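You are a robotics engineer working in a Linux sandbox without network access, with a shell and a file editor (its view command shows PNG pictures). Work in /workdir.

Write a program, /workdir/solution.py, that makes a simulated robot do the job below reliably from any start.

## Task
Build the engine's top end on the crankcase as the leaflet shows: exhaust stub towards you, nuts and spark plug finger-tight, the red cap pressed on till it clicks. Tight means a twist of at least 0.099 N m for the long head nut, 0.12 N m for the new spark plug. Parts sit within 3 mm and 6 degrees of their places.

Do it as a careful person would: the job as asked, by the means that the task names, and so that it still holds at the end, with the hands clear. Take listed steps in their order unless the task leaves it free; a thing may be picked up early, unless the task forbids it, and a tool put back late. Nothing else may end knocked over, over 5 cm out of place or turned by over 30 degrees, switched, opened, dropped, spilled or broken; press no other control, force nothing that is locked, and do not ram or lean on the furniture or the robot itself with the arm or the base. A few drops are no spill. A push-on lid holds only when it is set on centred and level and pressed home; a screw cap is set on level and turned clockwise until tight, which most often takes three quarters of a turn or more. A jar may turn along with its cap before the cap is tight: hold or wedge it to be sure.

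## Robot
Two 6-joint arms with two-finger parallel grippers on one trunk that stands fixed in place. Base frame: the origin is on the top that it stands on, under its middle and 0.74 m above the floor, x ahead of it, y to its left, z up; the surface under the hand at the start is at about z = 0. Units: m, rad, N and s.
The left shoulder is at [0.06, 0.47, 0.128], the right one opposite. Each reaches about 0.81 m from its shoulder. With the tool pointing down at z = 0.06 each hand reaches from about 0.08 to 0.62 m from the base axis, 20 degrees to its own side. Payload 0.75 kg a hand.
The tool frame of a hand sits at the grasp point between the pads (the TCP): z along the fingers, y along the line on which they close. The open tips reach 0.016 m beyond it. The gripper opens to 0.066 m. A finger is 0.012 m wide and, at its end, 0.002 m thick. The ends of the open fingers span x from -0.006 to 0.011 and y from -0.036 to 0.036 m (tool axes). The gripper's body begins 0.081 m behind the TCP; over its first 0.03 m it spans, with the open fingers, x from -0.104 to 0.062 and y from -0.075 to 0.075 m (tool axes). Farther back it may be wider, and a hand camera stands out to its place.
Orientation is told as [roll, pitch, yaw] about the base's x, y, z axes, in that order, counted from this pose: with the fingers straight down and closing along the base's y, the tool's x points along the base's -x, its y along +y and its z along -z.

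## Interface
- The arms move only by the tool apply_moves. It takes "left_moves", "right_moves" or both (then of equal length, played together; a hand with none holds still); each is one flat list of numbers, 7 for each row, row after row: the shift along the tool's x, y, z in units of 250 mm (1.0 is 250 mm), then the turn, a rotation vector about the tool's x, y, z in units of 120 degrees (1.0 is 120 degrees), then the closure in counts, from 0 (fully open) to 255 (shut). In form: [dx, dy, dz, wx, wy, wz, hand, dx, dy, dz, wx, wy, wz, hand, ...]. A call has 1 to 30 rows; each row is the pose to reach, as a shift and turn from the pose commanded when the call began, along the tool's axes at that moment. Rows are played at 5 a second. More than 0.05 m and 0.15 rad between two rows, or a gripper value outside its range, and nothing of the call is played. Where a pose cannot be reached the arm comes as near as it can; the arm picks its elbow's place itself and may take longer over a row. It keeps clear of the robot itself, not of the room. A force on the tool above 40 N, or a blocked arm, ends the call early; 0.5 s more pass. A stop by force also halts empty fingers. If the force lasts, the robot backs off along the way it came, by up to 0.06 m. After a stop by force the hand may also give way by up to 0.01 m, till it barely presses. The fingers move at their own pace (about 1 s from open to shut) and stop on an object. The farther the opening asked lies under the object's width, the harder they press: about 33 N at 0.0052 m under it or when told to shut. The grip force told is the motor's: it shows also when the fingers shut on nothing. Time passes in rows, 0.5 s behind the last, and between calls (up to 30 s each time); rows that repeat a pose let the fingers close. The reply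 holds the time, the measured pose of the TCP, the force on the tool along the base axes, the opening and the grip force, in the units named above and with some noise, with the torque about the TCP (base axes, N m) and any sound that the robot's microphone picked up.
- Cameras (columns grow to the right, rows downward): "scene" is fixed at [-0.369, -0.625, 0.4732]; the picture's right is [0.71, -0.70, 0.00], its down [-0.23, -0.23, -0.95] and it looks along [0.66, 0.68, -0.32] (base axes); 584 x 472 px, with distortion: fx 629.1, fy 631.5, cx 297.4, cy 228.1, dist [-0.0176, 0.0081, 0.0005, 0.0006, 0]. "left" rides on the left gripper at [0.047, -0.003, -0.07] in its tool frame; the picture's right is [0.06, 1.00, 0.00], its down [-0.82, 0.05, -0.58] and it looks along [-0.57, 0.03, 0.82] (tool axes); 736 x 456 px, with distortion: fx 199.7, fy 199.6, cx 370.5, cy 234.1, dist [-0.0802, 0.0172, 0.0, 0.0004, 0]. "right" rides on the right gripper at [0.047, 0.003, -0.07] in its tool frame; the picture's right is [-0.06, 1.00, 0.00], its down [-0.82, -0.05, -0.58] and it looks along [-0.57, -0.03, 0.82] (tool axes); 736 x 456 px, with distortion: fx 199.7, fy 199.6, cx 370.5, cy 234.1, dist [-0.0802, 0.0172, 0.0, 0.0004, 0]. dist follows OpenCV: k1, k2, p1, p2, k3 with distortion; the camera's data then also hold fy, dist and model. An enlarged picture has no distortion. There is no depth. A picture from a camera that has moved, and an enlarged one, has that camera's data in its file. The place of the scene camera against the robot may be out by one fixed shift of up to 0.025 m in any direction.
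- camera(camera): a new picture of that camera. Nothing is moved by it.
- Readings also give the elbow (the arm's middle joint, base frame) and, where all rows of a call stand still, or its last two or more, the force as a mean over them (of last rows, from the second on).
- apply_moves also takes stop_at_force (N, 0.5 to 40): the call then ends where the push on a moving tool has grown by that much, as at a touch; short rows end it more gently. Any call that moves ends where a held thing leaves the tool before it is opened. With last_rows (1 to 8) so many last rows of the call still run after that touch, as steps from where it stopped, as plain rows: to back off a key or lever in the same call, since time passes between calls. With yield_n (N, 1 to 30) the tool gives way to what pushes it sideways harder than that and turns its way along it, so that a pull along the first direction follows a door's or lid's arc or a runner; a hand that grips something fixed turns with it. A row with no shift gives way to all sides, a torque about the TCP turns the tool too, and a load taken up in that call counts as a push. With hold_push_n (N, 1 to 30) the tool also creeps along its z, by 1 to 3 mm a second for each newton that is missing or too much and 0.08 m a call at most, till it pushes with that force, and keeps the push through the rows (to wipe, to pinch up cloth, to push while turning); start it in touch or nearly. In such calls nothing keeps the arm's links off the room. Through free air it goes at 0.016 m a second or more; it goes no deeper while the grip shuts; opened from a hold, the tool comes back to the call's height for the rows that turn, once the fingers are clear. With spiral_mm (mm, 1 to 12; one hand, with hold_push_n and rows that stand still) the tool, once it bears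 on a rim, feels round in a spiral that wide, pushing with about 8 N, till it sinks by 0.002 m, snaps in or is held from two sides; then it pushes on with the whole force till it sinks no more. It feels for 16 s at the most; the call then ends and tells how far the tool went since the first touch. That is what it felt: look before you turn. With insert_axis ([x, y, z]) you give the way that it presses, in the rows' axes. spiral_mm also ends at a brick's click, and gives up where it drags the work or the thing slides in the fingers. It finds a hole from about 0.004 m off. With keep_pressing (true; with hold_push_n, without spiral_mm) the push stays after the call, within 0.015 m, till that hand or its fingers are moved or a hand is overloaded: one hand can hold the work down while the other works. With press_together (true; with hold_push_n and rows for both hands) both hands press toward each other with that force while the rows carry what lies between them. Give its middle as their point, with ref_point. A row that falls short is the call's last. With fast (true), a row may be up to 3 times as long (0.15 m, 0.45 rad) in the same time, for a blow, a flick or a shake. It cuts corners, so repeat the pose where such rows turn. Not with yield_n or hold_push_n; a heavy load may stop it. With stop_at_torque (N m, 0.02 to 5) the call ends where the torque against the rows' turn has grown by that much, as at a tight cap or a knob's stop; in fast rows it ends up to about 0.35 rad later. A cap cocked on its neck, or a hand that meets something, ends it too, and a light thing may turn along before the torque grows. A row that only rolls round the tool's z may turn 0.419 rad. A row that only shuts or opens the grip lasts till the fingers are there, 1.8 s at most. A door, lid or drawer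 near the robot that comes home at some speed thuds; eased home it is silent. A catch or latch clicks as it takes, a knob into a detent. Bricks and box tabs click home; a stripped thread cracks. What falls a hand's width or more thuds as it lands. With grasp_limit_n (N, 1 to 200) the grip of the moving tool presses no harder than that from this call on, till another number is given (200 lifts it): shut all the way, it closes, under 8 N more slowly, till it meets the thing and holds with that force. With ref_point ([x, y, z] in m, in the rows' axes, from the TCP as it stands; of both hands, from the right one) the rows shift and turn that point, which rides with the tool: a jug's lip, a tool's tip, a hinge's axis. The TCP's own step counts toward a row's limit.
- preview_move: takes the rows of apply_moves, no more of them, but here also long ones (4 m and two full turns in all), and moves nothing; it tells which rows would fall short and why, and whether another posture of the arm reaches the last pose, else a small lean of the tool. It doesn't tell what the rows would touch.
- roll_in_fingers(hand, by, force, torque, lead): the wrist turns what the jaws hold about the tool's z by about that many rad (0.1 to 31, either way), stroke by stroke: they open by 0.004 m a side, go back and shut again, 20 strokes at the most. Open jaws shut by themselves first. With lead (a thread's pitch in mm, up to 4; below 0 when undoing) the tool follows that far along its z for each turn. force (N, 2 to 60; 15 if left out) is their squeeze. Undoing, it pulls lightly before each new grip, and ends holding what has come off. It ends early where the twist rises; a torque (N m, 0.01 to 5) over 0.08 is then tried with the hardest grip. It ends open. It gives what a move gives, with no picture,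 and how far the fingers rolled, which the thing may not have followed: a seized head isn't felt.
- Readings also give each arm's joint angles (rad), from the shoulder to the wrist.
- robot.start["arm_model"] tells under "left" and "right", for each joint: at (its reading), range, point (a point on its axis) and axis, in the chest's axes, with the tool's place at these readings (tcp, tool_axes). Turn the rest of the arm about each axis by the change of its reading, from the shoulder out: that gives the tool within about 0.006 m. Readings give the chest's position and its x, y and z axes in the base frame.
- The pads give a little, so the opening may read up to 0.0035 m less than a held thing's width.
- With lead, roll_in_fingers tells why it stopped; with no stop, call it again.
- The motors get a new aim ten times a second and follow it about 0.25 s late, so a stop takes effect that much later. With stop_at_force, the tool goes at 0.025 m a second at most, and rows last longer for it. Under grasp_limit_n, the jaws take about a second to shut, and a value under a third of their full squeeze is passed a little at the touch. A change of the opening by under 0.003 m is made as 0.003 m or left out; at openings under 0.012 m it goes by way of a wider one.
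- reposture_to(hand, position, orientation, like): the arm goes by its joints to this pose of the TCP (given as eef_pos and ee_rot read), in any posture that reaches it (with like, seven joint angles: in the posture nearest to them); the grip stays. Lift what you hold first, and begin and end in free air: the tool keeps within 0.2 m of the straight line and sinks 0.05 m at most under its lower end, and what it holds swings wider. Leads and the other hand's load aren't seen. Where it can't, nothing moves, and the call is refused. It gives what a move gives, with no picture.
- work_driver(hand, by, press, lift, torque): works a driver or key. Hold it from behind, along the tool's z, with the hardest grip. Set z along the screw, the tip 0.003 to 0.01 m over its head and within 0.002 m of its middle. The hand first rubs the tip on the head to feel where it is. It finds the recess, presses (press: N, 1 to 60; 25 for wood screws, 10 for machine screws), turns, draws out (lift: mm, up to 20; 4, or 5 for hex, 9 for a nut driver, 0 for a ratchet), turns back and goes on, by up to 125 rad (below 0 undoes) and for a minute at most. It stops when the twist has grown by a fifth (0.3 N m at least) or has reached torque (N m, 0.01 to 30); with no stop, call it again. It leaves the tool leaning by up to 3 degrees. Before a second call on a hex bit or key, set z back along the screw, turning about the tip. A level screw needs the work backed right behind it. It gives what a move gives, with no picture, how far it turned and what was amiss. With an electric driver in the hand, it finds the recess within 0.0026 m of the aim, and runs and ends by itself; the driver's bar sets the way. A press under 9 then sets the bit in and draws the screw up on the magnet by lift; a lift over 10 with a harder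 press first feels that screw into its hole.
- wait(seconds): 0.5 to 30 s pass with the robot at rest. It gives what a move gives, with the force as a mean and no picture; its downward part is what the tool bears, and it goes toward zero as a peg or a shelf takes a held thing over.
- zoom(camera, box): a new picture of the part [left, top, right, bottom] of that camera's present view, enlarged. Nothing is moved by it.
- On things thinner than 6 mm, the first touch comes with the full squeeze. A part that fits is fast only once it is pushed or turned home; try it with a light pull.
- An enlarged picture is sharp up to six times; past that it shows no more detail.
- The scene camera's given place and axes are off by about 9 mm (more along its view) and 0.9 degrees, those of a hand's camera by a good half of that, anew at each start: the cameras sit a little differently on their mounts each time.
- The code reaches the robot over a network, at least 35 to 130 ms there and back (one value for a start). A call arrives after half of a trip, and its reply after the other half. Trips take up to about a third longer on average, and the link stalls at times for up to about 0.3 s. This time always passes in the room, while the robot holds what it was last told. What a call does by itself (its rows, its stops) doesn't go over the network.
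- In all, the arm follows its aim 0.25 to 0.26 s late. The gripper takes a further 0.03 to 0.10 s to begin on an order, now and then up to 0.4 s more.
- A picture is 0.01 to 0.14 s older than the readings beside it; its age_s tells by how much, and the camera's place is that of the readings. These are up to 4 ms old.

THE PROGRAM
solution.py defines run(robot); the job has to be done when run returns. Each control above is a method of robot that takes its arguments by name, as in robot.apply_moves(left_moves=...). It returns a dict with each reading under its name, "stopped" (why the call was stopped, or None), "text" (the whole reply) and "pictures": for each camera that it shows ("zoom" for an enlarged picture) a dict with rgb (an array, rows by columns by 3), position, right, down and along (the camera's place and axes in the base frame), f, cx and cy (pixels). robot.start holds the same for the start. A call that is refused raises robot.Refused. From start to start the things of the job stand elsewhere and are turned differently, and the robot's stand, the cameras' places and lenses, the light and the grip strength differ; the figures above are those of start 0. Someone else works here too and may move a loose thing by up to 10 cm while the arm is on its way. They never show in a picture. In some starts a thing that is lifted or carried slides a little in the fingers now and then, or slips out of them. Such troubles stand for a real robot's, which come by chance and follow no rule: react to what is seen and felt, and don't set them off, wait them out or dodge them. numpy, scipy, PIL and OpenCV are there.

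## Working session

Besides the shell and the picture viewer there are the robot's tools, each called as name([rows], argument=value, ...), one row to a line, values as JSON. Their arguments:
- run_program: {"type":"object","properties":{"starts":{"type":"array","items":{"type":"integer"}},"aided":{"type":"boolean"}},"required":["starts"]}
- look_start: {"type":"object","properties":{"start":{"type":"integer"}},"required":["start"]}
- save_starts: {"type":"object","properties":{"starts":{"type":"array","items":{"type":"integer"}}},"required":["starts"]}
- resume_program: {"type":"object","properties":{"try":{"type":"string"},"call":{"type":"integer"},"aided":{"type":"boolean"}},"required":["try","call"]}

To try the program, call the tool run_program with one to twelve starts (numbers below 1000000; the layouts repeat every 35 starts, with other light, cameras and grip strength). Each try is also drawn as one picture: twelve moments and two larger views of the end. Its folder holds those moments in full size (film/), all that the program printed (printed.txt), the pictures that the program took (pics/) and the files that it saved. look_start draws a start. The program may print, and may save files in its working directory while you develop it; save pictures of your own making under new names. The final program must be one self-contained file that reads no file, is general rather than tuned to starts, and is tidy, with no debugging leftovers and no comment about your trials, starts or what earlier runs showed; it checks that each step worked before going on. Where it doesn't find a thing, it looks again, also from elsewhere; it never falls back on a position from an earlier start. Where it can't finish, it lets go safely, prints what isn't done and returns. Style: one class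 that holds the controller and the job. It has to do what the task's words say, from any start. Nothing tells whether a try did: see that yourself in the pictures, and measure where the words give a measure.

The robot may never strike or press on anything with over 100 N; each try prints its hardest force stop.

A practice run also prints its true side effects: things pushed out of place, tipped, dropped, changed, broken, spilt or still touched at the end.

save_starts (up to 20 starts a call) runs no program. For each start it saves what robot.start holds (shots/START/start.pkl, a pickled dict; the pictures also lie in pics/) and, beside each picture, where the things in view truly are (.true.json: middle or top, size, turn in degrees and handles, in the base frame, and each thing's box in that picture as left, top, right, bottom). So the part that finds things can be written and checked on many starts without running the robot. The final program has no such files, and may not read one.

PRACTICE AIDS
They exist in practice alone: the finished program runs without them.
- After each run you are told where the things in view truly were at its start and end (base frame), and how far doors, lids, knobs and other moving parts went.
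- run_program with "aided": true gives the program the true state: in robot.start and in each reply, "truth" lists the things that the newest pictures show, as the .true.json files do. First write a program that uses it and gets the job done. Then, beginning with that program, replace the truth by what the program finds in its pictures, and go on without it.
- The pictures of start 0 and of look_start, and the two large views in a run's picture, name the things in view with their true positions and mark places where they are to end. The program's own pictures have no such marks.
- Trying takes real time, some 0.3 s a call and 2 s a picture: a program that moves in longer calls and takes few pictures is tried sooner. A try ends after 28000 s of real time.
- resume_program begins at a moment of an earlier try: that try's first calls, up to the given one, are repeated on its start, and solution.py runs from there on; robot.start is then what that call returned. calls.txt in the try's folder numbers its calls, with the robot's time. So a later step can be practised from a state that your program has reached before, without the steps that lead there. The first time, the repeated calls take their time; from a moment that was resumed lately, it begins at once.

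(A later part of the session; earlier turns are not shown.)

View /workdir/v/a.png

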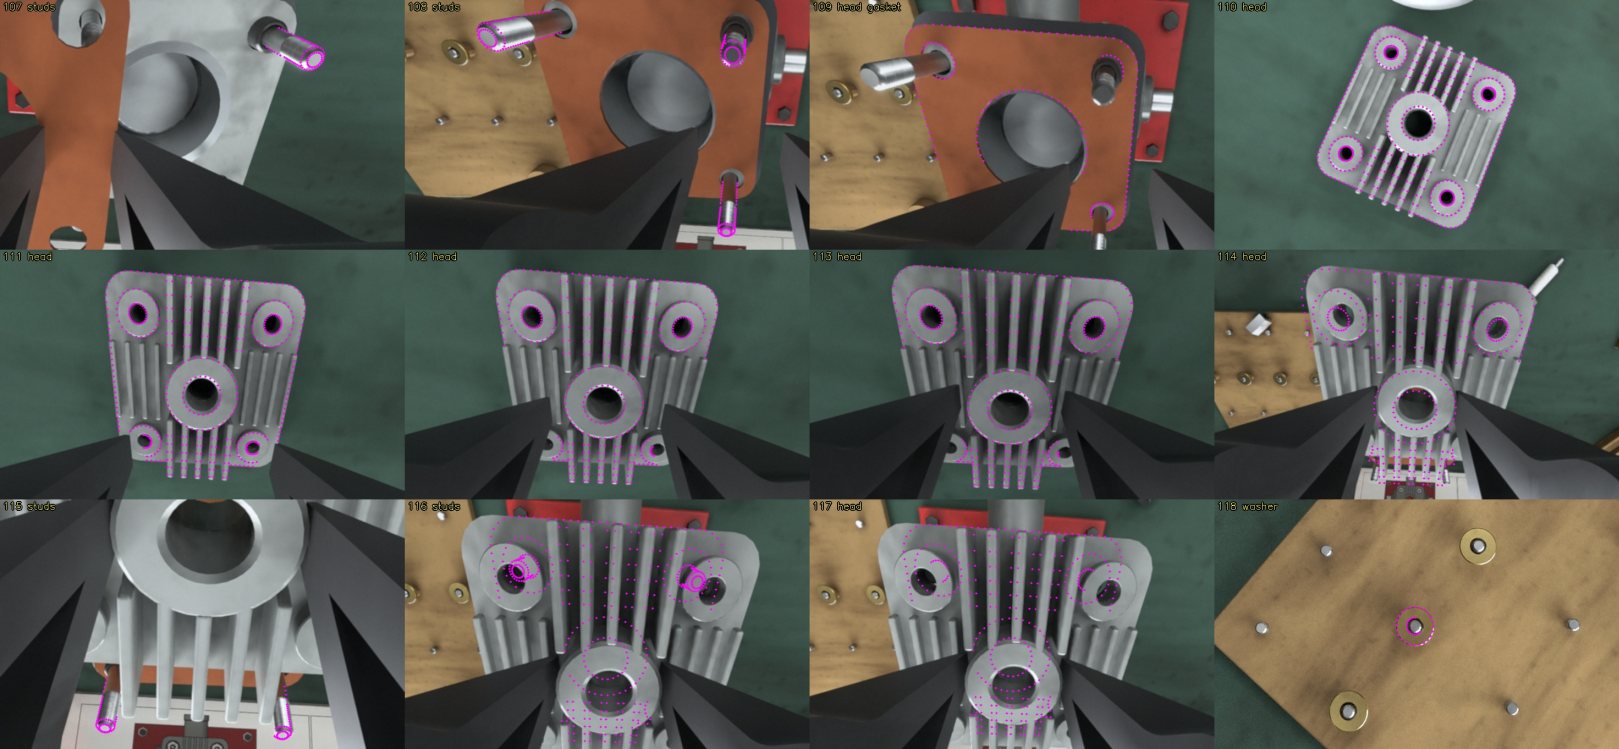

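```bash
cd /workdir; wc -l src/*.py; cat build.sh; cat solution.py; cat dev.py
```

```text
  150 src/a_head.py
  231 src/b_shapes.py
  154 src/c_arm.py
  150 src/d_calib.py
   81 src/e_sight.py
  344 src/f_chart.py
  188 src/g_move.py
  233 src/h_hand.py
  181 src/i_job.py
 1712 total
#!/bin/bash
cd /workdir; cat src/*.py > core.py
import sys; sys.path.insert(0,'/workdir')
from dev import *
def run(robot):
    b=Dev(robot)
    try:
        b.get_ready();b.checkpoint('ready')
        for k,step in enumerate(STEPS[:13]):
            b.note('==== STEP',k,step);b.do_step(*step);b.checkpoint('s%d'%k)
    except Exception: b.note(traceback.format_exc())
    b.done()
"""dev harness: logs calls/pictures, saves state for resume"""
import os; os.environ.setdefault('OMP_NUM_THREADS','1'); os.environ.setdefault('OPENBLAS_NUM_THREADS','1')
import pickle,time,copy,glob,traceback,numpy as np,cv2
cv2.setNumThreads(1)
from core import *
np.set_printoptions(precision=4,suppress=True,linewidth=200,legacy='1.25')
class Tap:
    def __init__(s,robot,base=0): s.r=robot;s.start=robot.start;s.Refused=robot.Refused;s.calls=[];s.n=base;s.f=open('calls_full.txt','w')
    def __getattr__(s,name):
        fn=getattr(s.r,name)
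        def call(**k):
            s.n+=1;r=fn(**k)
            s.calls.append(dict(name=name,n=s.n,args=k,reply={x:y for x,y in r.items() if x!='pictures'}))
            extra=[l for l in r['text'].split('\n') if not l.startswith(('left_','right_','chest','t:','left joints','right joints'))]
            if name not in('camera','zoom'): print(s.n,name,{x:y for x,y in k.items() if not x.endswith('_moves')},r.get('t'),extra,file=s.f,flush=True)
            return r
        return call
class Dev(EngineBuilder):
    def __init__(s,robot,state=None):
        s.logf=open('log.txt','w');s.t0=time.time();s.npic=0;s.tag='';os.makedirs('p',exist_ok=True)
        tap=Tap(robot)
        if state:
            d=pickle.load(open(state,'rb'));tap.n=d.pop('n');s.__dict__.update(d);s.robot=tap
            if 't' in robot.start: s.reading=robot.start
            if not hasattr(s,'things'):
                s.things=[thing("mast", frame())] + [thing("arm base", frame(shoulder_of(hand) * [1, 1, 0])) for hand in SIDE]
                for a in s.arms.values(): a.grip=None;a.lag=np.zeros((2,6))
            for t in s.things+[x for a in s.arms.values() for x in (a.held,a.grip) if x is not None]:
                if t.kind in SHAPES: t.shape=SHAPES[t.kind]
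            s.resumed=True
        else: super().__init__(tap)
    def note(s,*a): print('[%d p%d]'%(s.robot.n,s.npic),*a,file=s.logf,flush=True)
    def picture(s,hand,box=None):
        p=super().picture(hand,box);s.npic+=1;p.id=s.npic;p.tag=s.tag;p.call=s.robot.n;p.tool=s.tool(hand);p.toldtool=s.told_pose(hand)
        m=copy.copy(p);m.rgb=None;pickle.dump(m,open('p/%04d.pkl'%s.npic,'wb'));return p
    def show(s,p,items):
        os.makedirs('o',exist_ok=True);cv2.imwrite('o/%04d.jpg'%p.id,label(overlay(s,p,items,[o for o in s.near(items[0],p) if not(o.fixed and items[0].kind=='studs')]),'%d %s'%(p.id,items[0].kind))[...,::-1])
    def checkpoint(s,name):
        d={k:v for k,v in s.__dict__.items() if k not in('robot','logf','t0','npic','tag')};d['n']=s.robot.n
        d['reading']={k:v for k,v in s.reading.items() if k!='pictures'}
        pickle.dump(d,open('state_%s.pkl'%name,'wb'));s.note('CHECKPOINT',name,'call',s.robot.n)
    def done(s): pickle.dump(s.robot.calls,open('calls.pkl','wb'));s.note('done')
def pics(run,ids=None):
    """logged pictures of a run, by id"""
    F=sorted([f for f in glob.glob(f'/workdir/runs/{run}/pics/*.png')],key=lambda f:int(f.split('/')[-1].split('_')[0]))
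    M=sorted(glob.glob(f'/workdir/runs/{run}/p/*.pkl'));F=[f for f in F if '/000_' not in f];F=F[max(0,len(F)-len(M)):];out={}
    for i,(f,m) in enumerate(zip(F,M),1):
        if ids is None or i in ids:
            p=pickle.load(open(m,'rb'));p.rgb=cv2.imread(f)[...,::-1].copy();p.file=f;out[i]=p
    return out
class Off(EngineBuilder):
    """offline object from a checkpoint"""
    def __init__(s,run,name):
        s.__dict__.update(pickle.load(open(f'/workdir/runs/{run}/state_{name}.pkl','rb')))
    def note(s,*a): print(*a)
def grid(ims,cols,out,scale=1):
    h=max(i.shape[0] for i in ims);w=max(i.shape[1] for i in ims);M=np.zeros((h*((len(ims)+cols-1)//cols),w*cols,3),'u1')
    for k,i in enumerate(ims): M[k//cols*h:k//cols*h+i.shape[0],k%cols*w:k%cols*w+i.shape[1]]=i if i.ndim==3 else i[...,None]
    if scale!=1: M=cv2.resize(M,None,fx=scale,fy=scale,interpolation=cv2.INTER_AREA if scale<1 else cv2.INTER_CUBIC)
    cv2.imwrite(out,M[...,::-1])
def label(im,t):
    im=im.copy();cv2.putText(im,str(t),(4,18),0,.6,(0,0,0),3);cv2.putText(im,str(t),(4,18),0,.6,(255,255,0),1);return im
def view_pose(b,hand,eye,target,down=0.0):
    """tool pose with the camera at eye, target along tool z (tilted by down)"""
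    eye=np.array(eye,float);z=unit(np.array(target)-eye);best=None;q0=b.told_joints(hand)
    for r in np.radians(np.arange(0,360,10)):
        x=unit(np.cross([0.01,1,0.02],z));R=np.c_[x,np.cross(z,x),z]@about_z(r)@about_y(down)
        T=frame(eye-R@b.arms[hand].mount[:3,3],R);q=joints_at(hand,T)
        bad=np.linalg.norm(tool_at(hand,q)[:3,3]-T[:3,3])*1000+100*np.maximum(0,np.maximum(q-JOINT_HIGH,JOINT_LOW-q)).sum()
        low=min(carry(T,[[-.104,.04,-.09],[-.104,-.04,-.09],[.062,0,-.09],[0,.075,-.09],[0,-.075,-.09],[0,0,.016]])[:,2])
        c=bad+.05*abs(q[5])+50*max(0,.05-low)
        if best is None or c<best[0]: best=(c,T)
    return best
def ray(p,uv):
    d=np.array([(uv[0]-p.cx)/p.fx,(uv[1]-p.cy)/p.fy,1.])
    if p.dist is not None: d[:2]=cv2.undistortPoints(np.array([[uv]],float),np.array([[p.fx,0,p.cx],[0,p.fy,p.cy],[0,0,1]]),np.array(p.dist,float))[0,0]
    return p.pose[:3,3],unit(p.pose[:3,:3]@d)
def tri(obs):
    A=0;B=0;R=[ray(p,uv) for p,uv in obs]
    for o,d in R: M=np.eye(3)-np.outer(d,d);A=A+M;B=B+M@o
    X=np.linalg.solve(A,B);return X,np.array([1e3*np.linalg.norm(np.cross(X-o,d)) for o,d in R]).round(2)
def rect(p,T,half,ppm=6,step=10):
    """picture warped on the xy plane of T; half in mm (x right, y up), grid every step mm"""
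    hx,hy=(half,half) if np.isscalar(half) else half
    x,y=np.meshgrid(np.arange(-hx*ppm,hx*ppm+1)/ppm,np.arange(hy*ppm,-hy*ppm-1,-1)/ppm)
    im=sample(p.rgb,project(p,carry(T,np.stack([x,y,0*x],-1)*MM)));o=im.copy()
    for v in range(-(hx//step)*step,hx+1,step): cv2.line(o,(int((v+hx)*ppm),0),(int((v+hx)*ppm),9999),(0,255,255) if v else (255,0,255),1);cv2.putText(im,str(v),(int((v+hx)*ppm)+1,10),0,.35,(255,255,0),1)
    for v in range(-(hy//step)*step,hy+1,step): cv2.line(o,(0,int((hy-v)*ppm)),(9999,int((hy-v)*ppm)),(0,255,255) if v else (255,0,255),1);cv2.putText(im,str(v),(0,int((hy-v)*ppm)-1),0,.35,(255,255,0),1)
    return cv2.addWeighted(im,.65,o,.35,0)
def surveyed(run):
    b=Off(run,'calib');S=list(pics(run,range(1,31)).values())
    for p,T in zip(S,pickle.load(open(f'/workdir/runs/{run}/poses.pkl','rb'))):
        p.pose=T;p.fingers=fingers_of(b.true_tool(p.hand,p.joints),.066)
    return b,S
def overlay(b,p,items,others=(),zoom=1,crop=None):
    im=cv2.resize(p.rgb,None,fx=zoom,fy=zoom,interpolation=cv2.INTER_CUBIC);U=[]
    for it in items:
        uv=(project(p,b.visible_edges(it,p,[o for o in others if o is not it],.001)[0])+.5)*zoom-.5;U.append(uv)
        for u in uv: cv2.circle(im,tuple((u*16).round().astype(int)),22,(255,0,255),-1,cv2.LINE_AA,4)
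    U=np.concatenate(U)
    if crop and len(U):
        c=(U.min(0)+U.max(0))/2;h=max(np.ptp(U,axis=0).max()*.65,20);k=crop/2/h
        im=cv2.warpAffine(im,np.array([[k,0,crop/2-k*c[0]],[0,k,crop/2-k*c[1]]]),(crop,crop),flags=cv2.INTER_LINEAR)
    return im

def sheet(run,ids,cols=3,scale=.6,out='/workdir/v/a.png'):
    P=pics(run,ids);ims=[]
    for i in ids:
        f=f'/workdir/runs/{run}/o/%04d.jpg'%i
        if os.path.exists(f): ims.append(cv2.imread(f)[...,::-1])
        elif i in P: ims.append(label(P[i].rgb,i))
    grid(ims,cols,out,scale)
def inspected(s):
    run=f'021_start{s}';b=Off(run,'calib');P=list(pics(run,range(31,60)).values());T,b.arms,b.things=pickle.load(open(f'/workdir/v/adj{s}.pkl','rb'))
    for p,t in zip(P,T): p.pose=t;p.fingers=fingers_of(b.true_tool(p.hand,p.joints),.066)
    for t in b.things: t.shape=SHAPES[t.kind]
    b.engine=b.things[-1];return b,P
```

```bash
cd /workdir; cat src/a_head.py src/b_shapes.py
```

```text
"""Builds the top end of a two-stroke engine on its crankcase with two arms."""
from types import SimpleNamespace as Record

import cv2
import numpy as np
import scipy.sparse.linalg
from scipy import sparse
from scipy.spatial.transform import Rotation

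MM = 0.001
UP = np.array([0.0, 0.0, 1.0])
POINT_DOWN = np.diag([-1.0, 1.0, -1.0])
SIDE = {"left": 1.0, "right": -1.0}
BENCH_AREA = (-0.06, 0.68, -0.50, 0.60)
STEEL_TINT = np.array([0.21, 0.14])
OTHER = {"left": "right", "right": "left"}

# The arm: link lengths, joint ranges and the slack that friction leaves in each joint.
UPPER_ARM = np.array([0.06, 0.0, 0.3])
FOREARM = 0.3
HAND = 0.2
JOINT_LOW = np.array([-3.0, -1.75, 0.42, -2.95, 0.2, -2.97])
JOINT_HIGH = np.array([3.0, 1.18, 3.0, 2.95, 2.16, 2.97])
JOINT_BAND = np.array([[-4, -2, -15, -4.5, -7, -5], [3.5, 10, 7, 3.5, 6, 6]]) * MM
JOINT_BAND_BY_OUTREACH = np.array([[0, -0.092, 0, 0, 0, 0], [0, -0.035, 0, 0, 0, 0]])
JOINT_STIFFNESS = np.array([130, 263, 350, 68, 250, 20])
FULL_OPENING = 0.066
TRAVEL_GAP = 0.012
TRAVEL_FLOOR = 0.07
# How far an arm may differ from its drawing: joint offsets, camera mount, sag, shift and tilt of its base.
ERROR_SPREAD = np.array([0.03] * 6 + [0.006] * 3 + [0.009] * 3 + [0.004] * 3 + [0.002] * 3 + [0.006] * 2)


class Trouble(Exception):
    """A step did not work out."""


def unit(v):
    v = np.asarray(v, float)
    return v / np.maximum(np.linalg.norm(v, axis=-1, keepdims=True), 1e-12)


def turn(vector):
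    return cv2.Rodrigues(np.asarray(vector, float))[0]


def turn_of(matrix):
    return Rotation.from_matrix(matrix).as_rotvec()


def about_y(angle):
    c, s = np.cos(angle), np.sin(angle)
    return np.array([[c, 0, s], [0, 1.0, 0], [-s, 0, c]])


def about_z(angle):
    c, s = np.cos(angle), np.sin(angle)
    return np.array([[c, -s, 0], [s, c, 0], [0, 0, 1.0]])


def frame(position=(0, 0, 0), axes=None):
    pose = np.eye(4)
    pose[:3, 3] = position
    if axes is not None:
        pose[:3, :3] = axes
    return pose


def inverse(pose):
    return frame(-pose[:3, :3].T @ pose[:3, 3], pose[:3, :3].T)


def carry(pose, points):
    """Points given in the frame `pose`, told in the frame that `pose` is given in."""
    return np.asarray(points) @ pose[:3, :3].T + pose[:3, 3]


def nudged(pose, step):
    """The pose shifted by step[:3] and turned about its own origin by step[3:], in outer axes."""
    return frame(pose[:3, 3] + step[:3], turn(step[3:]) @ pose[:3, :3])


def shifted(pose, shift):
    return frame(pose[:3, 3] + shift, pose[:3, :3])


def step_between(start, end):
    return np.r_[end[:3, 3] - start[:3, 3], turn_of(end[:3, :3] @ start[:3, :3].T)]


def freedom(shifts, turns, axes=np.eye(3)):
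    """How far a pose may be off, as columns of steps: millimetres along the axes, degrees about them."""
    return np.kron(np.eye(2), axes) * np.r_[np.array(shifts) * MM, np.radians(turns)]


def shoulder_of(hand):
    return np.array([0.06, 0.47 * SIDE[hand], 0.128])


def linkage(hand, q):
    """The tool's pose, the elbow and the wrist at the joint angles q."""
    upper = about_z(q[0]) @ about_y(q[1])
    elbow = shoulder_of(hand) + upper @ UPPER_ARM
    fore = upper @ about_y(q[2])
    wrist = elbow + fore[:, 2] * FOREARM
    axes = fore @ about_z(q[3]) @ about_y(q[4]) @ about_z(q[5])
    return frame(wrist + axes[:, 2] * HAND, axes), elbow, wrist


def tool_at(hand, q):
    return linkage(hand, q)[0]


def joints_at(hand, pose):
    """Joint angles for a tool pose, elbow up; beyond reach, the arm is stretched towards it."""
    w = pose[:3, 3] - pose[:3, 2] * HAND - shoulder_of(hand)
    upper, crook = np.linalg.norm(UPPER_ARM), np.arctan2(UPPER_ARM[0], UPPER_ARM[2])
    bend = np.arccos(np.clip((w @ w - upper ** 2 - FOREARM ** 2) / (2 * upper * FOREARM), -1, 1))
    heading = np.arctan2(w[1], w[0])
    lean = (np.arctan2(np.hypot(w[0], w[1]), w[2]) - crook
            - np.arctan2(FOREARM * np.sin(bend), upper + FOREARM * np.cos(bend)))
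    rest = (about_z(heading) @ about_y(lean + bend + crook)).T @ pose[:3, :3]
    return np.array([heading, lean, bend + crook, np.arctan2(rest[1, 2], rest[0, 2]),
                     np.arccos(np.clip(rest[2, 2], -1, 1)), np.arctan2(rest[2, 1], -rest[2, 0])])


def project(picture, points):
    """Pixels at which points of the base frame show in a picture."""
    local = (points - picture.pose[:3, 3]) @ picture.pose[:3, :3]
    depth = np.maximum(local[..., 2], 1e-3)
    u, v = local[..., 0] / depth, local[..., 1] / depth
    if picture.dist is not None:
        k1, k2, p1, p2, _ = picture.dist
        r2 = np.minimum(u * u + v * v, 1e3)
        radial = 1 + k1 * r2 + k2 * r2 * r2
        u, v = (u * radial + 2 * p1 * u * v + p2 * (r2 + 2 * u * u),
                v * radial + p1 * (r2 + 2 * v * v) + 2 * p2 * u * v)
    return np.stack([u * picture.fx + picture.cx, v * picture.fy + picture.cy], -1)


def sample(image, pixels, border=cv2.BORDER_CONSTANT):
    pixels = np.clip(pixels, -1e4, 1e4).astype(np.float32)
    return cv2.remap(image, pixels[..., 0], pixels[..., 1], cv2.INTER_LINEAR, borderMode=border)


def peak_offset(before, peak, after):
    """Where between three samples a parabola through them peaks."""
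    return 0.5 * (before - after) / np.minimum(before - 2 * peak + after, -1e-9)


# ---- the things of the job as convex solids and visible edges, drawn in millimetres ----

BEARINGS = np.radians(np.arange(0, 360, 15))
FACE_NORMALS = np.r_[np.c_[np.cos(BEARINGS), np.sin(BEARINGS), 0 * BEARINGS], [UP, -UP]]


def polygon(corners, spacing=2.5):
    corners = np.asarray(corners, float)
    return np.concatenate([np.linspace(a, b, max(1, round(np.linalg.norm(b - a) / spacing)), endpoint=False)
                           for a, b in zip(corners, np.roll(corners, -1, 0))])


def circle(radius, x=0, y=0):
    angles = np.linspace(0, 2 * np.pi, max(24, int(2.5 * radius)), endpoint=False)
    return np.c_[x + radius * np.cos(angles), y + radius * np.sin(angles)]


def hexagon(across_flats):
    return polygon(circle(across_flats / np.sqrt(3))[::4], 1.5)


def oblong(half_x, half_y, corner=0.0, x=0, y=0):
    arcs = [np.array([np.cos(a), np.sin(a)]) * corner + [sx * (half_x - corner), sy * (half_y - corner)]
            for k, (sx, sy) in enumerate([(1, 1), (-1, 1), (-1, -1), (1, -1)])
            for a in (k + np.linspace(0, 1, 7 if corner else 1)) * np.pi / 2]
    return polygon(arcs) + [x, y]


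def prism(outline, bottom, top):
    return np.concatenate([np.c_[outline, np.full(len(outline), z)] for z in (bottom, top)])


def rim(outline, z):
    """Edge points round an outline; each row is a place, a direction and a radius of rounding."""
    ahead = np.roll(outline, -1, 0)
    flat = np.zeros((len(outline), 1))
    return np.c_[(outline + ahead) / 2, flat + z, unit(ahead - outline), flat, flat]


def line(start, end, radius=0.0, spacing=2.0):
    start, end = np.array(start, float), np.array(end, float)
    count = max(2, round(np.linalg.norm(end - start) / spacing))
    places = start + (np.arange(count)[:, None] + 0.5) / count * (end - start)
    return np.c_[places, np.tile([*unit(end - start), radius], (count, 1))]


def flanks(radius, bottom, top, x=0, y=0, spacing=1.0):
    """The two silhouette lines of an upright cylinder."""
    return np.concatenate([line([x, y, bottom], [x, y, top], r, spacing) for r in (radius, -radius)])


def hexagon_edges(across_flats, bottom, top):
    return np.concatenate([rim(hexagon(across_flats), bottom), rim(hexagon(across_flats), top)]
                          + [line([*c, bottom], [*c, top], spacing=1.5) for c in circle(across_flats / np.sqrt(3))[::4]])


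def shape(solids, edges=(), normals=FACE_NORMALS):
    solids = [solid * MM for solid in solids]
    points = np.concatenate(solids)
    middle = (points.min(0) + points.max(0)) / 2
    return Record(solids=solids, normals=normals, offsets=np.array([(solid @ normals.T).max(0) for solid in solids]),
                  edges=np.concatenate([np.zeros((0, 7)), *edges]) * [MM, MM, MM, 1, 1, 1, MM],
                  points=points, middle=middle, radius=np.linalg.norm(points - middle, axis=1).max(), height=points[:, 2].max())


STUDS = [(-28, 28), (28, -28), (28, 28), (-28, -28)]
DOWEL_STUDS = STUDS[:2]
PEGS = [(-28.5, y) for y in (-66, -22, 22, 66)]
DECK, PISTON_TOP, STUD_TOP = 68.0, 117.0, 173.5


def bands(inner, bottom, top):
    """The solids of the cylinder's square section round a bore."""
    half, middle = (38 - inner) / 2, (38 + inner) / 2
    outlines = [oblong(38, half, half, 0, side * middle) for side in (-1, 1)]
    outlines += [oblong(half, 38, half, side * middle, 0) for side in (-1, 1)] + [circle(11, 0.88 * x, 0.88 * y) for x, y in STUDS]
    return [prism(outline, bottom, top) for outline in outlines]


def gasket_shape():
    return shape(bands(21, 0, 2), [rim(oblong(38, 38, 10), 2), rim(circle(21), 2)] + [rim(circle(5.2, *at), 2) for at in STUDS])


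SHAPES = {
    "crankcase": shape(
        [prism(oblong(55, 77), 0, 8), prism(oblong(41, 41, 8), 8, DECK), prism(oblong(28, 48), 8, 58),
         prism(oblong(14, 58), 8, 46), prism(oblong(7, 73), 8, 40), prism(circle(20), 74, PISTON_TOP - 2.5)]
        + [prism(circle(3, *at), DECK, STUD_TOP - 1.2) for at in STUDS]
        + [prism(circle(5.5, x, y), 8, 12) for x in (-45, 45) for y in (-67, 67)],
        [rim(oblong(55, 77), 8)[::2], rim(oblong(41, 41, 8), DECK), rim(circle(20), PISTON_TOP - 2.5),
         rim(circle(17.5), PISTON_TOP)]
        + [rim(circle(5.1, *at), DECK) for at in DOWEL_STUDS]
        + [flanks(3, DECK + 10, STUD_TOP - 15, *at, spacing=4) for at in STUDS]
        + [flanks(2.85, STUD_TOP - 14, STUD_TOP - 2, *at) for at in STUDS]
        + [rim(circle(r, *at), z) for at in STUDS for r, z in ((1.8, STUD_TOP), (2.9, STUD_TOP - 1.2))]),
    "studs": shape(
        [prism(circle(3, *at), STUD_TOP - 36, STUD_TOP - 1.2) for at in STUDS],
        [flanks(3, STUD_TOP - 36, STUD_TOP - 15, *at, spacing=2) for at in STUDS]
        + [flanks(2.85, STUD_TOP - 14, STUD_TOP - 2, *at) for at in STUDS]
        + [rim(circle(r, *at), z) for at in STUDS for r, z in ((1.8, STUD_TOP), (2.9, STUD_TOP - 1.2))]),
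    "board": shape(
        [prism(oblong(102, 86), 0, 9), prism(circle(13, 76.5, 44), 9, 26)]
        + [prism(circle(6, *at), 9, 19) for at in PEGS] + [prism(circle(2.6, *at), 19, 24) for at in PEGS]
        + [prism(circle(2.6, x, y), 9, 19) for x in (-81, 21) for _, y in PEGS],
        [rim(oblong(102, 86), 9)[::3], rim(circle(13, 76.5, 44), 26), rim(circle(7.5, 76.5, 44), 25)]
        + [rim(circle(2.6, x, y), 19)[::3] for x in (-81, 21) for _, y in PEGS]),
    "leaflet": shape([np.array([(x, y, z) for z in range(0, 261, 52) for x in (z * 150 / 260 - 97, 97) for y in range(-213, 214, 71)])],
                     [rim(oblong(95, 210), 0)[::3]], normals=np.r_[FACE_NORMALS, [unit([-260, 0, 150])]]),
    "mast": shape([prism(circle(55), 0, 100), prism(circle(45), 100, 900)]),
    "arm base": shape([prism(circle(112), 0, 25), prism(circle(85), 25, 170)]),
    "holder": shape([prism(oblong(41, 18), 0, 6)] + [prism(oblong(41, 3, 0, 0, y), 6, 15) for y in (-15, 15)],
                    [rim(oblong(41, 3, 0, 0, y), 15) for y in (-15, 15)]),
    "base gasket": gasket_shape(),
    "head gasket": gasket_shape(),
    "barrel": shape(
        [prism(oblong(38, 38, 10), 0, 66.5), prism(oblong(41, 41, 10), 10, 60), *bands(24, 66.5, 70)]
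        + [prism(oblong(16, y, 0, -55, 0), 38 - z, 38 + z) for y, z in ((12.5, 4), (9, 9), (4, 12.5))],
        [rim(oblong(38, 38, 10), 70), rim(circle(24), 70), rim(circle(20.5), 67)]
        + [rim(circle(5.1 if at in DOWEL_STUDS else 3.6, *at), 70) for at in STUDS]
        + [line([-44, 0, 38], [-70, 0, 38], r, 1.0) for r in (13.5, -13.5)]),
    "head": shape(
        [prism(oblong(42, 42, 10), 0, 12), prism(oblong(42, 15), 12, 30), prism(oblong(16, 41), 12, 17)]
        + [prism(circle(8.5, *at), 12, 18.5) for at in STUDS],
        [rim(oblong(42, 42, 10), 12), rim(circle(15.5), 30), rim(circle(8.3), 30)]
        + [rim(circle(r, *at), 18.5) for at in STUDS for r in (3.6, 8.5)]
        + [line([17 * s, y + d, 30], [42 * s, y + d, 30], spacing=4) for s in (-1, 1)
           for y in range(-14, 15, 7) for d in (-1.1, 1.1)]),
    "dowel": shape([prism(circle(5), 0.8, 13.2)],
                   [rim(circle(5), 0.8), rim(circle(5), 13.2), rim(circle(3.4), 14), rim(circle(3.4), 0), flanks(5, 1, 13)]),
    "washer": shape([prism(circle(8), 0, 3)], [rim(circle(8), 0), rim(circle(8), 3), rim(circle(3.5), 3)]),
    "nut": shape([prism(hexagon(13), 0, 24)], [hexagon_edges(13, 0, 24), rim(circle(3.2), 0), rim(circle(3.2), 24)]),
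    "plug": shape(
        [prism(circle(7), 0, 14), prism(circle(9.5), 14, 21), prism(hexagon(21), 21, 32), prism(circle(5.5), 32, 62),
         prism(circle(2.3), 62, 69)],
        [flanks(7, 2, 13), flanks(9.5, 14, 21), rim(circle(9.5), 14), hexagon_edges(21, 21.5, 31.5), flanks(5.5, 33, 62),
         rim(circle(5.5), 62), flanks(2.3, 62, 69), rim(circle(2.3), 69)]),
    "cap": shape([prism(circle(10), 0, 38), np.r_[prism(circle(9.5), 38, 38), prism(circle(6.5), 50, 50)]],
                 [flanks(9.8, 0, 38, spacing=1.5), rim(circle(10), 0), rim(circle(6.5), 50), flanks(8.7, 40, 43), flanks(7.2, 46, 49)]),
}


# The large things: the height and the heights' range of the edges to seek from above, and the turns that look alike there.
LARGE = {"crankcase": (8, 0, 2), "leaflet": (0, 0, 2), "board": (9, 0, 2), "barrel": (70, 3, 4), "head": (21, 10, 2),
         "base gasket": (2, 0, 4), "head gasket": (2, 0, 4)}
# The loose things in the order in which they are sought, and how many there are.
STOCK = {"board": 1, "barrel": 1, "head": 1, "head gasket": 1, "base gasket": 1, "cap": 1, "plug": 1, "washer": 4, "nut": 4,
         "dowel": 4}


# Where the fingers take the round things: the height on the thing, how far beyond the TCP, and the width there.
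RODS = {"dowel": (10, 12, 10), "washer": (1.5, 13.5, 16), "nut": (17.5, 10, 13), "plug": (42, 10, 11), "cap": (25, 9, 20)}
PLUG_HEXAGON = (26.5, 11, 21)
SLANTS = (0, -15, 15, -35, 35, -45, 45, -55, 55)
# How each part goes on: its turns that are alike, the fingers' slants on it, and the height at which it meets the engine.
FITTINGS = {"dowel": (24, SLANTS[:3], STUD_TOP), "base gasket": (4, SLANTS[:3], STUD_TOP), "barrel": (1, (0, -10, 10, -18, 18), STUD_TOP),
            "head gasket": (4, SLANTS[:3], STUD_TOP), "head": (2, SLANTS[:3], STUD_TOP), "washer": (24, SLANTS[:5], STUD_TOP),
            "nut": (12, SLANTS[:1], STUD_TOP), "plug": (12, SLANTS[:1], 172), "cap": (24, SLANTS, 227)}
# The leaflet's steps: the part, its seat in the crankcase's frame, and how far above that the fingers leave it.
STEPS = ([("dowel", (*at, DECK - 7), 39) for at in DOWEL_STUDS] + [("base gasket", (0, 0, DECK), 55), ("barrel", (0, 0, 70), 0)]
         + [("dowel", (*at, 133), 9) for at in DOWEL_STUDS] + [("head gasket", (0, 0, 140), 4), ("head", (0, 0, 142), 0)]
         + [("washer", (*at, 160.5), 4) for at in STUDS] + [("nut", (*at, 163.5), 0) for at in STUDS]
         + [("plug", (0, 0, 158), 0), ("cap", (0, 0, 200), 0)])


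def finger_section(back):
    """The least and the greatest x, and the y beyond the pad, of a finger so many millimetres behind its tip."""
    wedge = min(back, 60)
    return -0.5 - 0.49 * wedge, 7.5 + 0.38 * wedge, 0.1 * wedge, 2 + 0.46 * wedge


def finger_shape():
    corners = np.array([(x, y, 16 - back) for back in (0, 60, 90)
                        for x in finger_section(back)[:2] for y in finger_section(back)[2:]])
    normals = unit([(-1, 0, 0.49), (1, 0, 0.38), (0, -1, -0.1), (0, 1, 0.46), (0, 0, 1), (0, 0, -1), (1, 0, 0), (0, 1, 0)])
    return shape([corners], normals=normals)


def hand_balls():
    """Balls (x, y, z, radius) that cover one finger, and the rest of the hand."""
    finger = []
    for back in (0, 4, 9, 15, 22, 30, 39, 49, 60, 72, 84):
        x0, x1, y0, y1 = finger_section(back)
        finger += [(x, y, 16 - back, 0.04 * back)
                   for x, y in polygon([(x0, y0), (x1, y0), (x1, y1), (x0, y1)], 4 + back / 8)]
    body = [(x, y, -86, 17) for x in (-10, 10) for y in range(-70, 71, 14)]
    body += [(x, y, z, 26) for x in (-100, -75) for y in (-12, 12) for z in (-116, -122)]
    body += [(48, 0, -82, 16), (32, 0, -88, 14), (-45, 0, -120, 22)] + [(0, 0, z, 48) for z in range(-130, -221, -30)]
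    return np.array(finger) * MM, np.array(body) * MM


FINGER = finger_shape()
FINGER_BALLS, BODY_BALLS = hand_balls()


def thing(kind, pose, form=None, fixed=False):
    return Record(kind=kind, pose=pose, shape=form or SHAPES[kind], fixed=fixed, support=0.0, merit=0.0)


def is_upright(item):
    return item.pose[2, 2] > 0.7


def turned_about(pose, count):
    return [pose @ frame(axes=about_z(2 * np.pi * k / count)) for k in range(count)]


def middle_of(item):
    return carry(item.pose, item.shape.middle)


def distance_to(item, points):
    """About how far the points lie outside a thing; never more than in truth."""
    heights = carry(inverse(item.pose), points) @ item.shape.normals.T
    return np.min([(heights - offsets).max(-1) for offsets in item.shape.offsets], 0)


def hidden_by(item, eye, points, growth=-0.3 * MM):
    """Which points the thing hides from the eye."""
    local = inverse(item.pose)
    room = item.shape.offsets + growth - carry(local, eye) @ item.shape.normals.T
    rates = ((points - eye) @ local[:3, :3].T @ item.shape.normals.T)[:, None]
    times = room / np.where(np.abs(rates) < 1e-9, 1e-9, rates)
    entry, leave = np.where(rates <= -1e-9, times, 0).max(-1), np.where(rates > -1e-9, times, 1).min(-1)
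    return (entry < leave).any(-1)


def fingers_of(tool, opening):
    mirror = np.diag([1.0, -1.0, 1.0, 1.0])
    return [thing("finger", tool @ side @ frame([0, opening / 2, 0]), FINGER) for side in (np.eye(4), mirror)]
```

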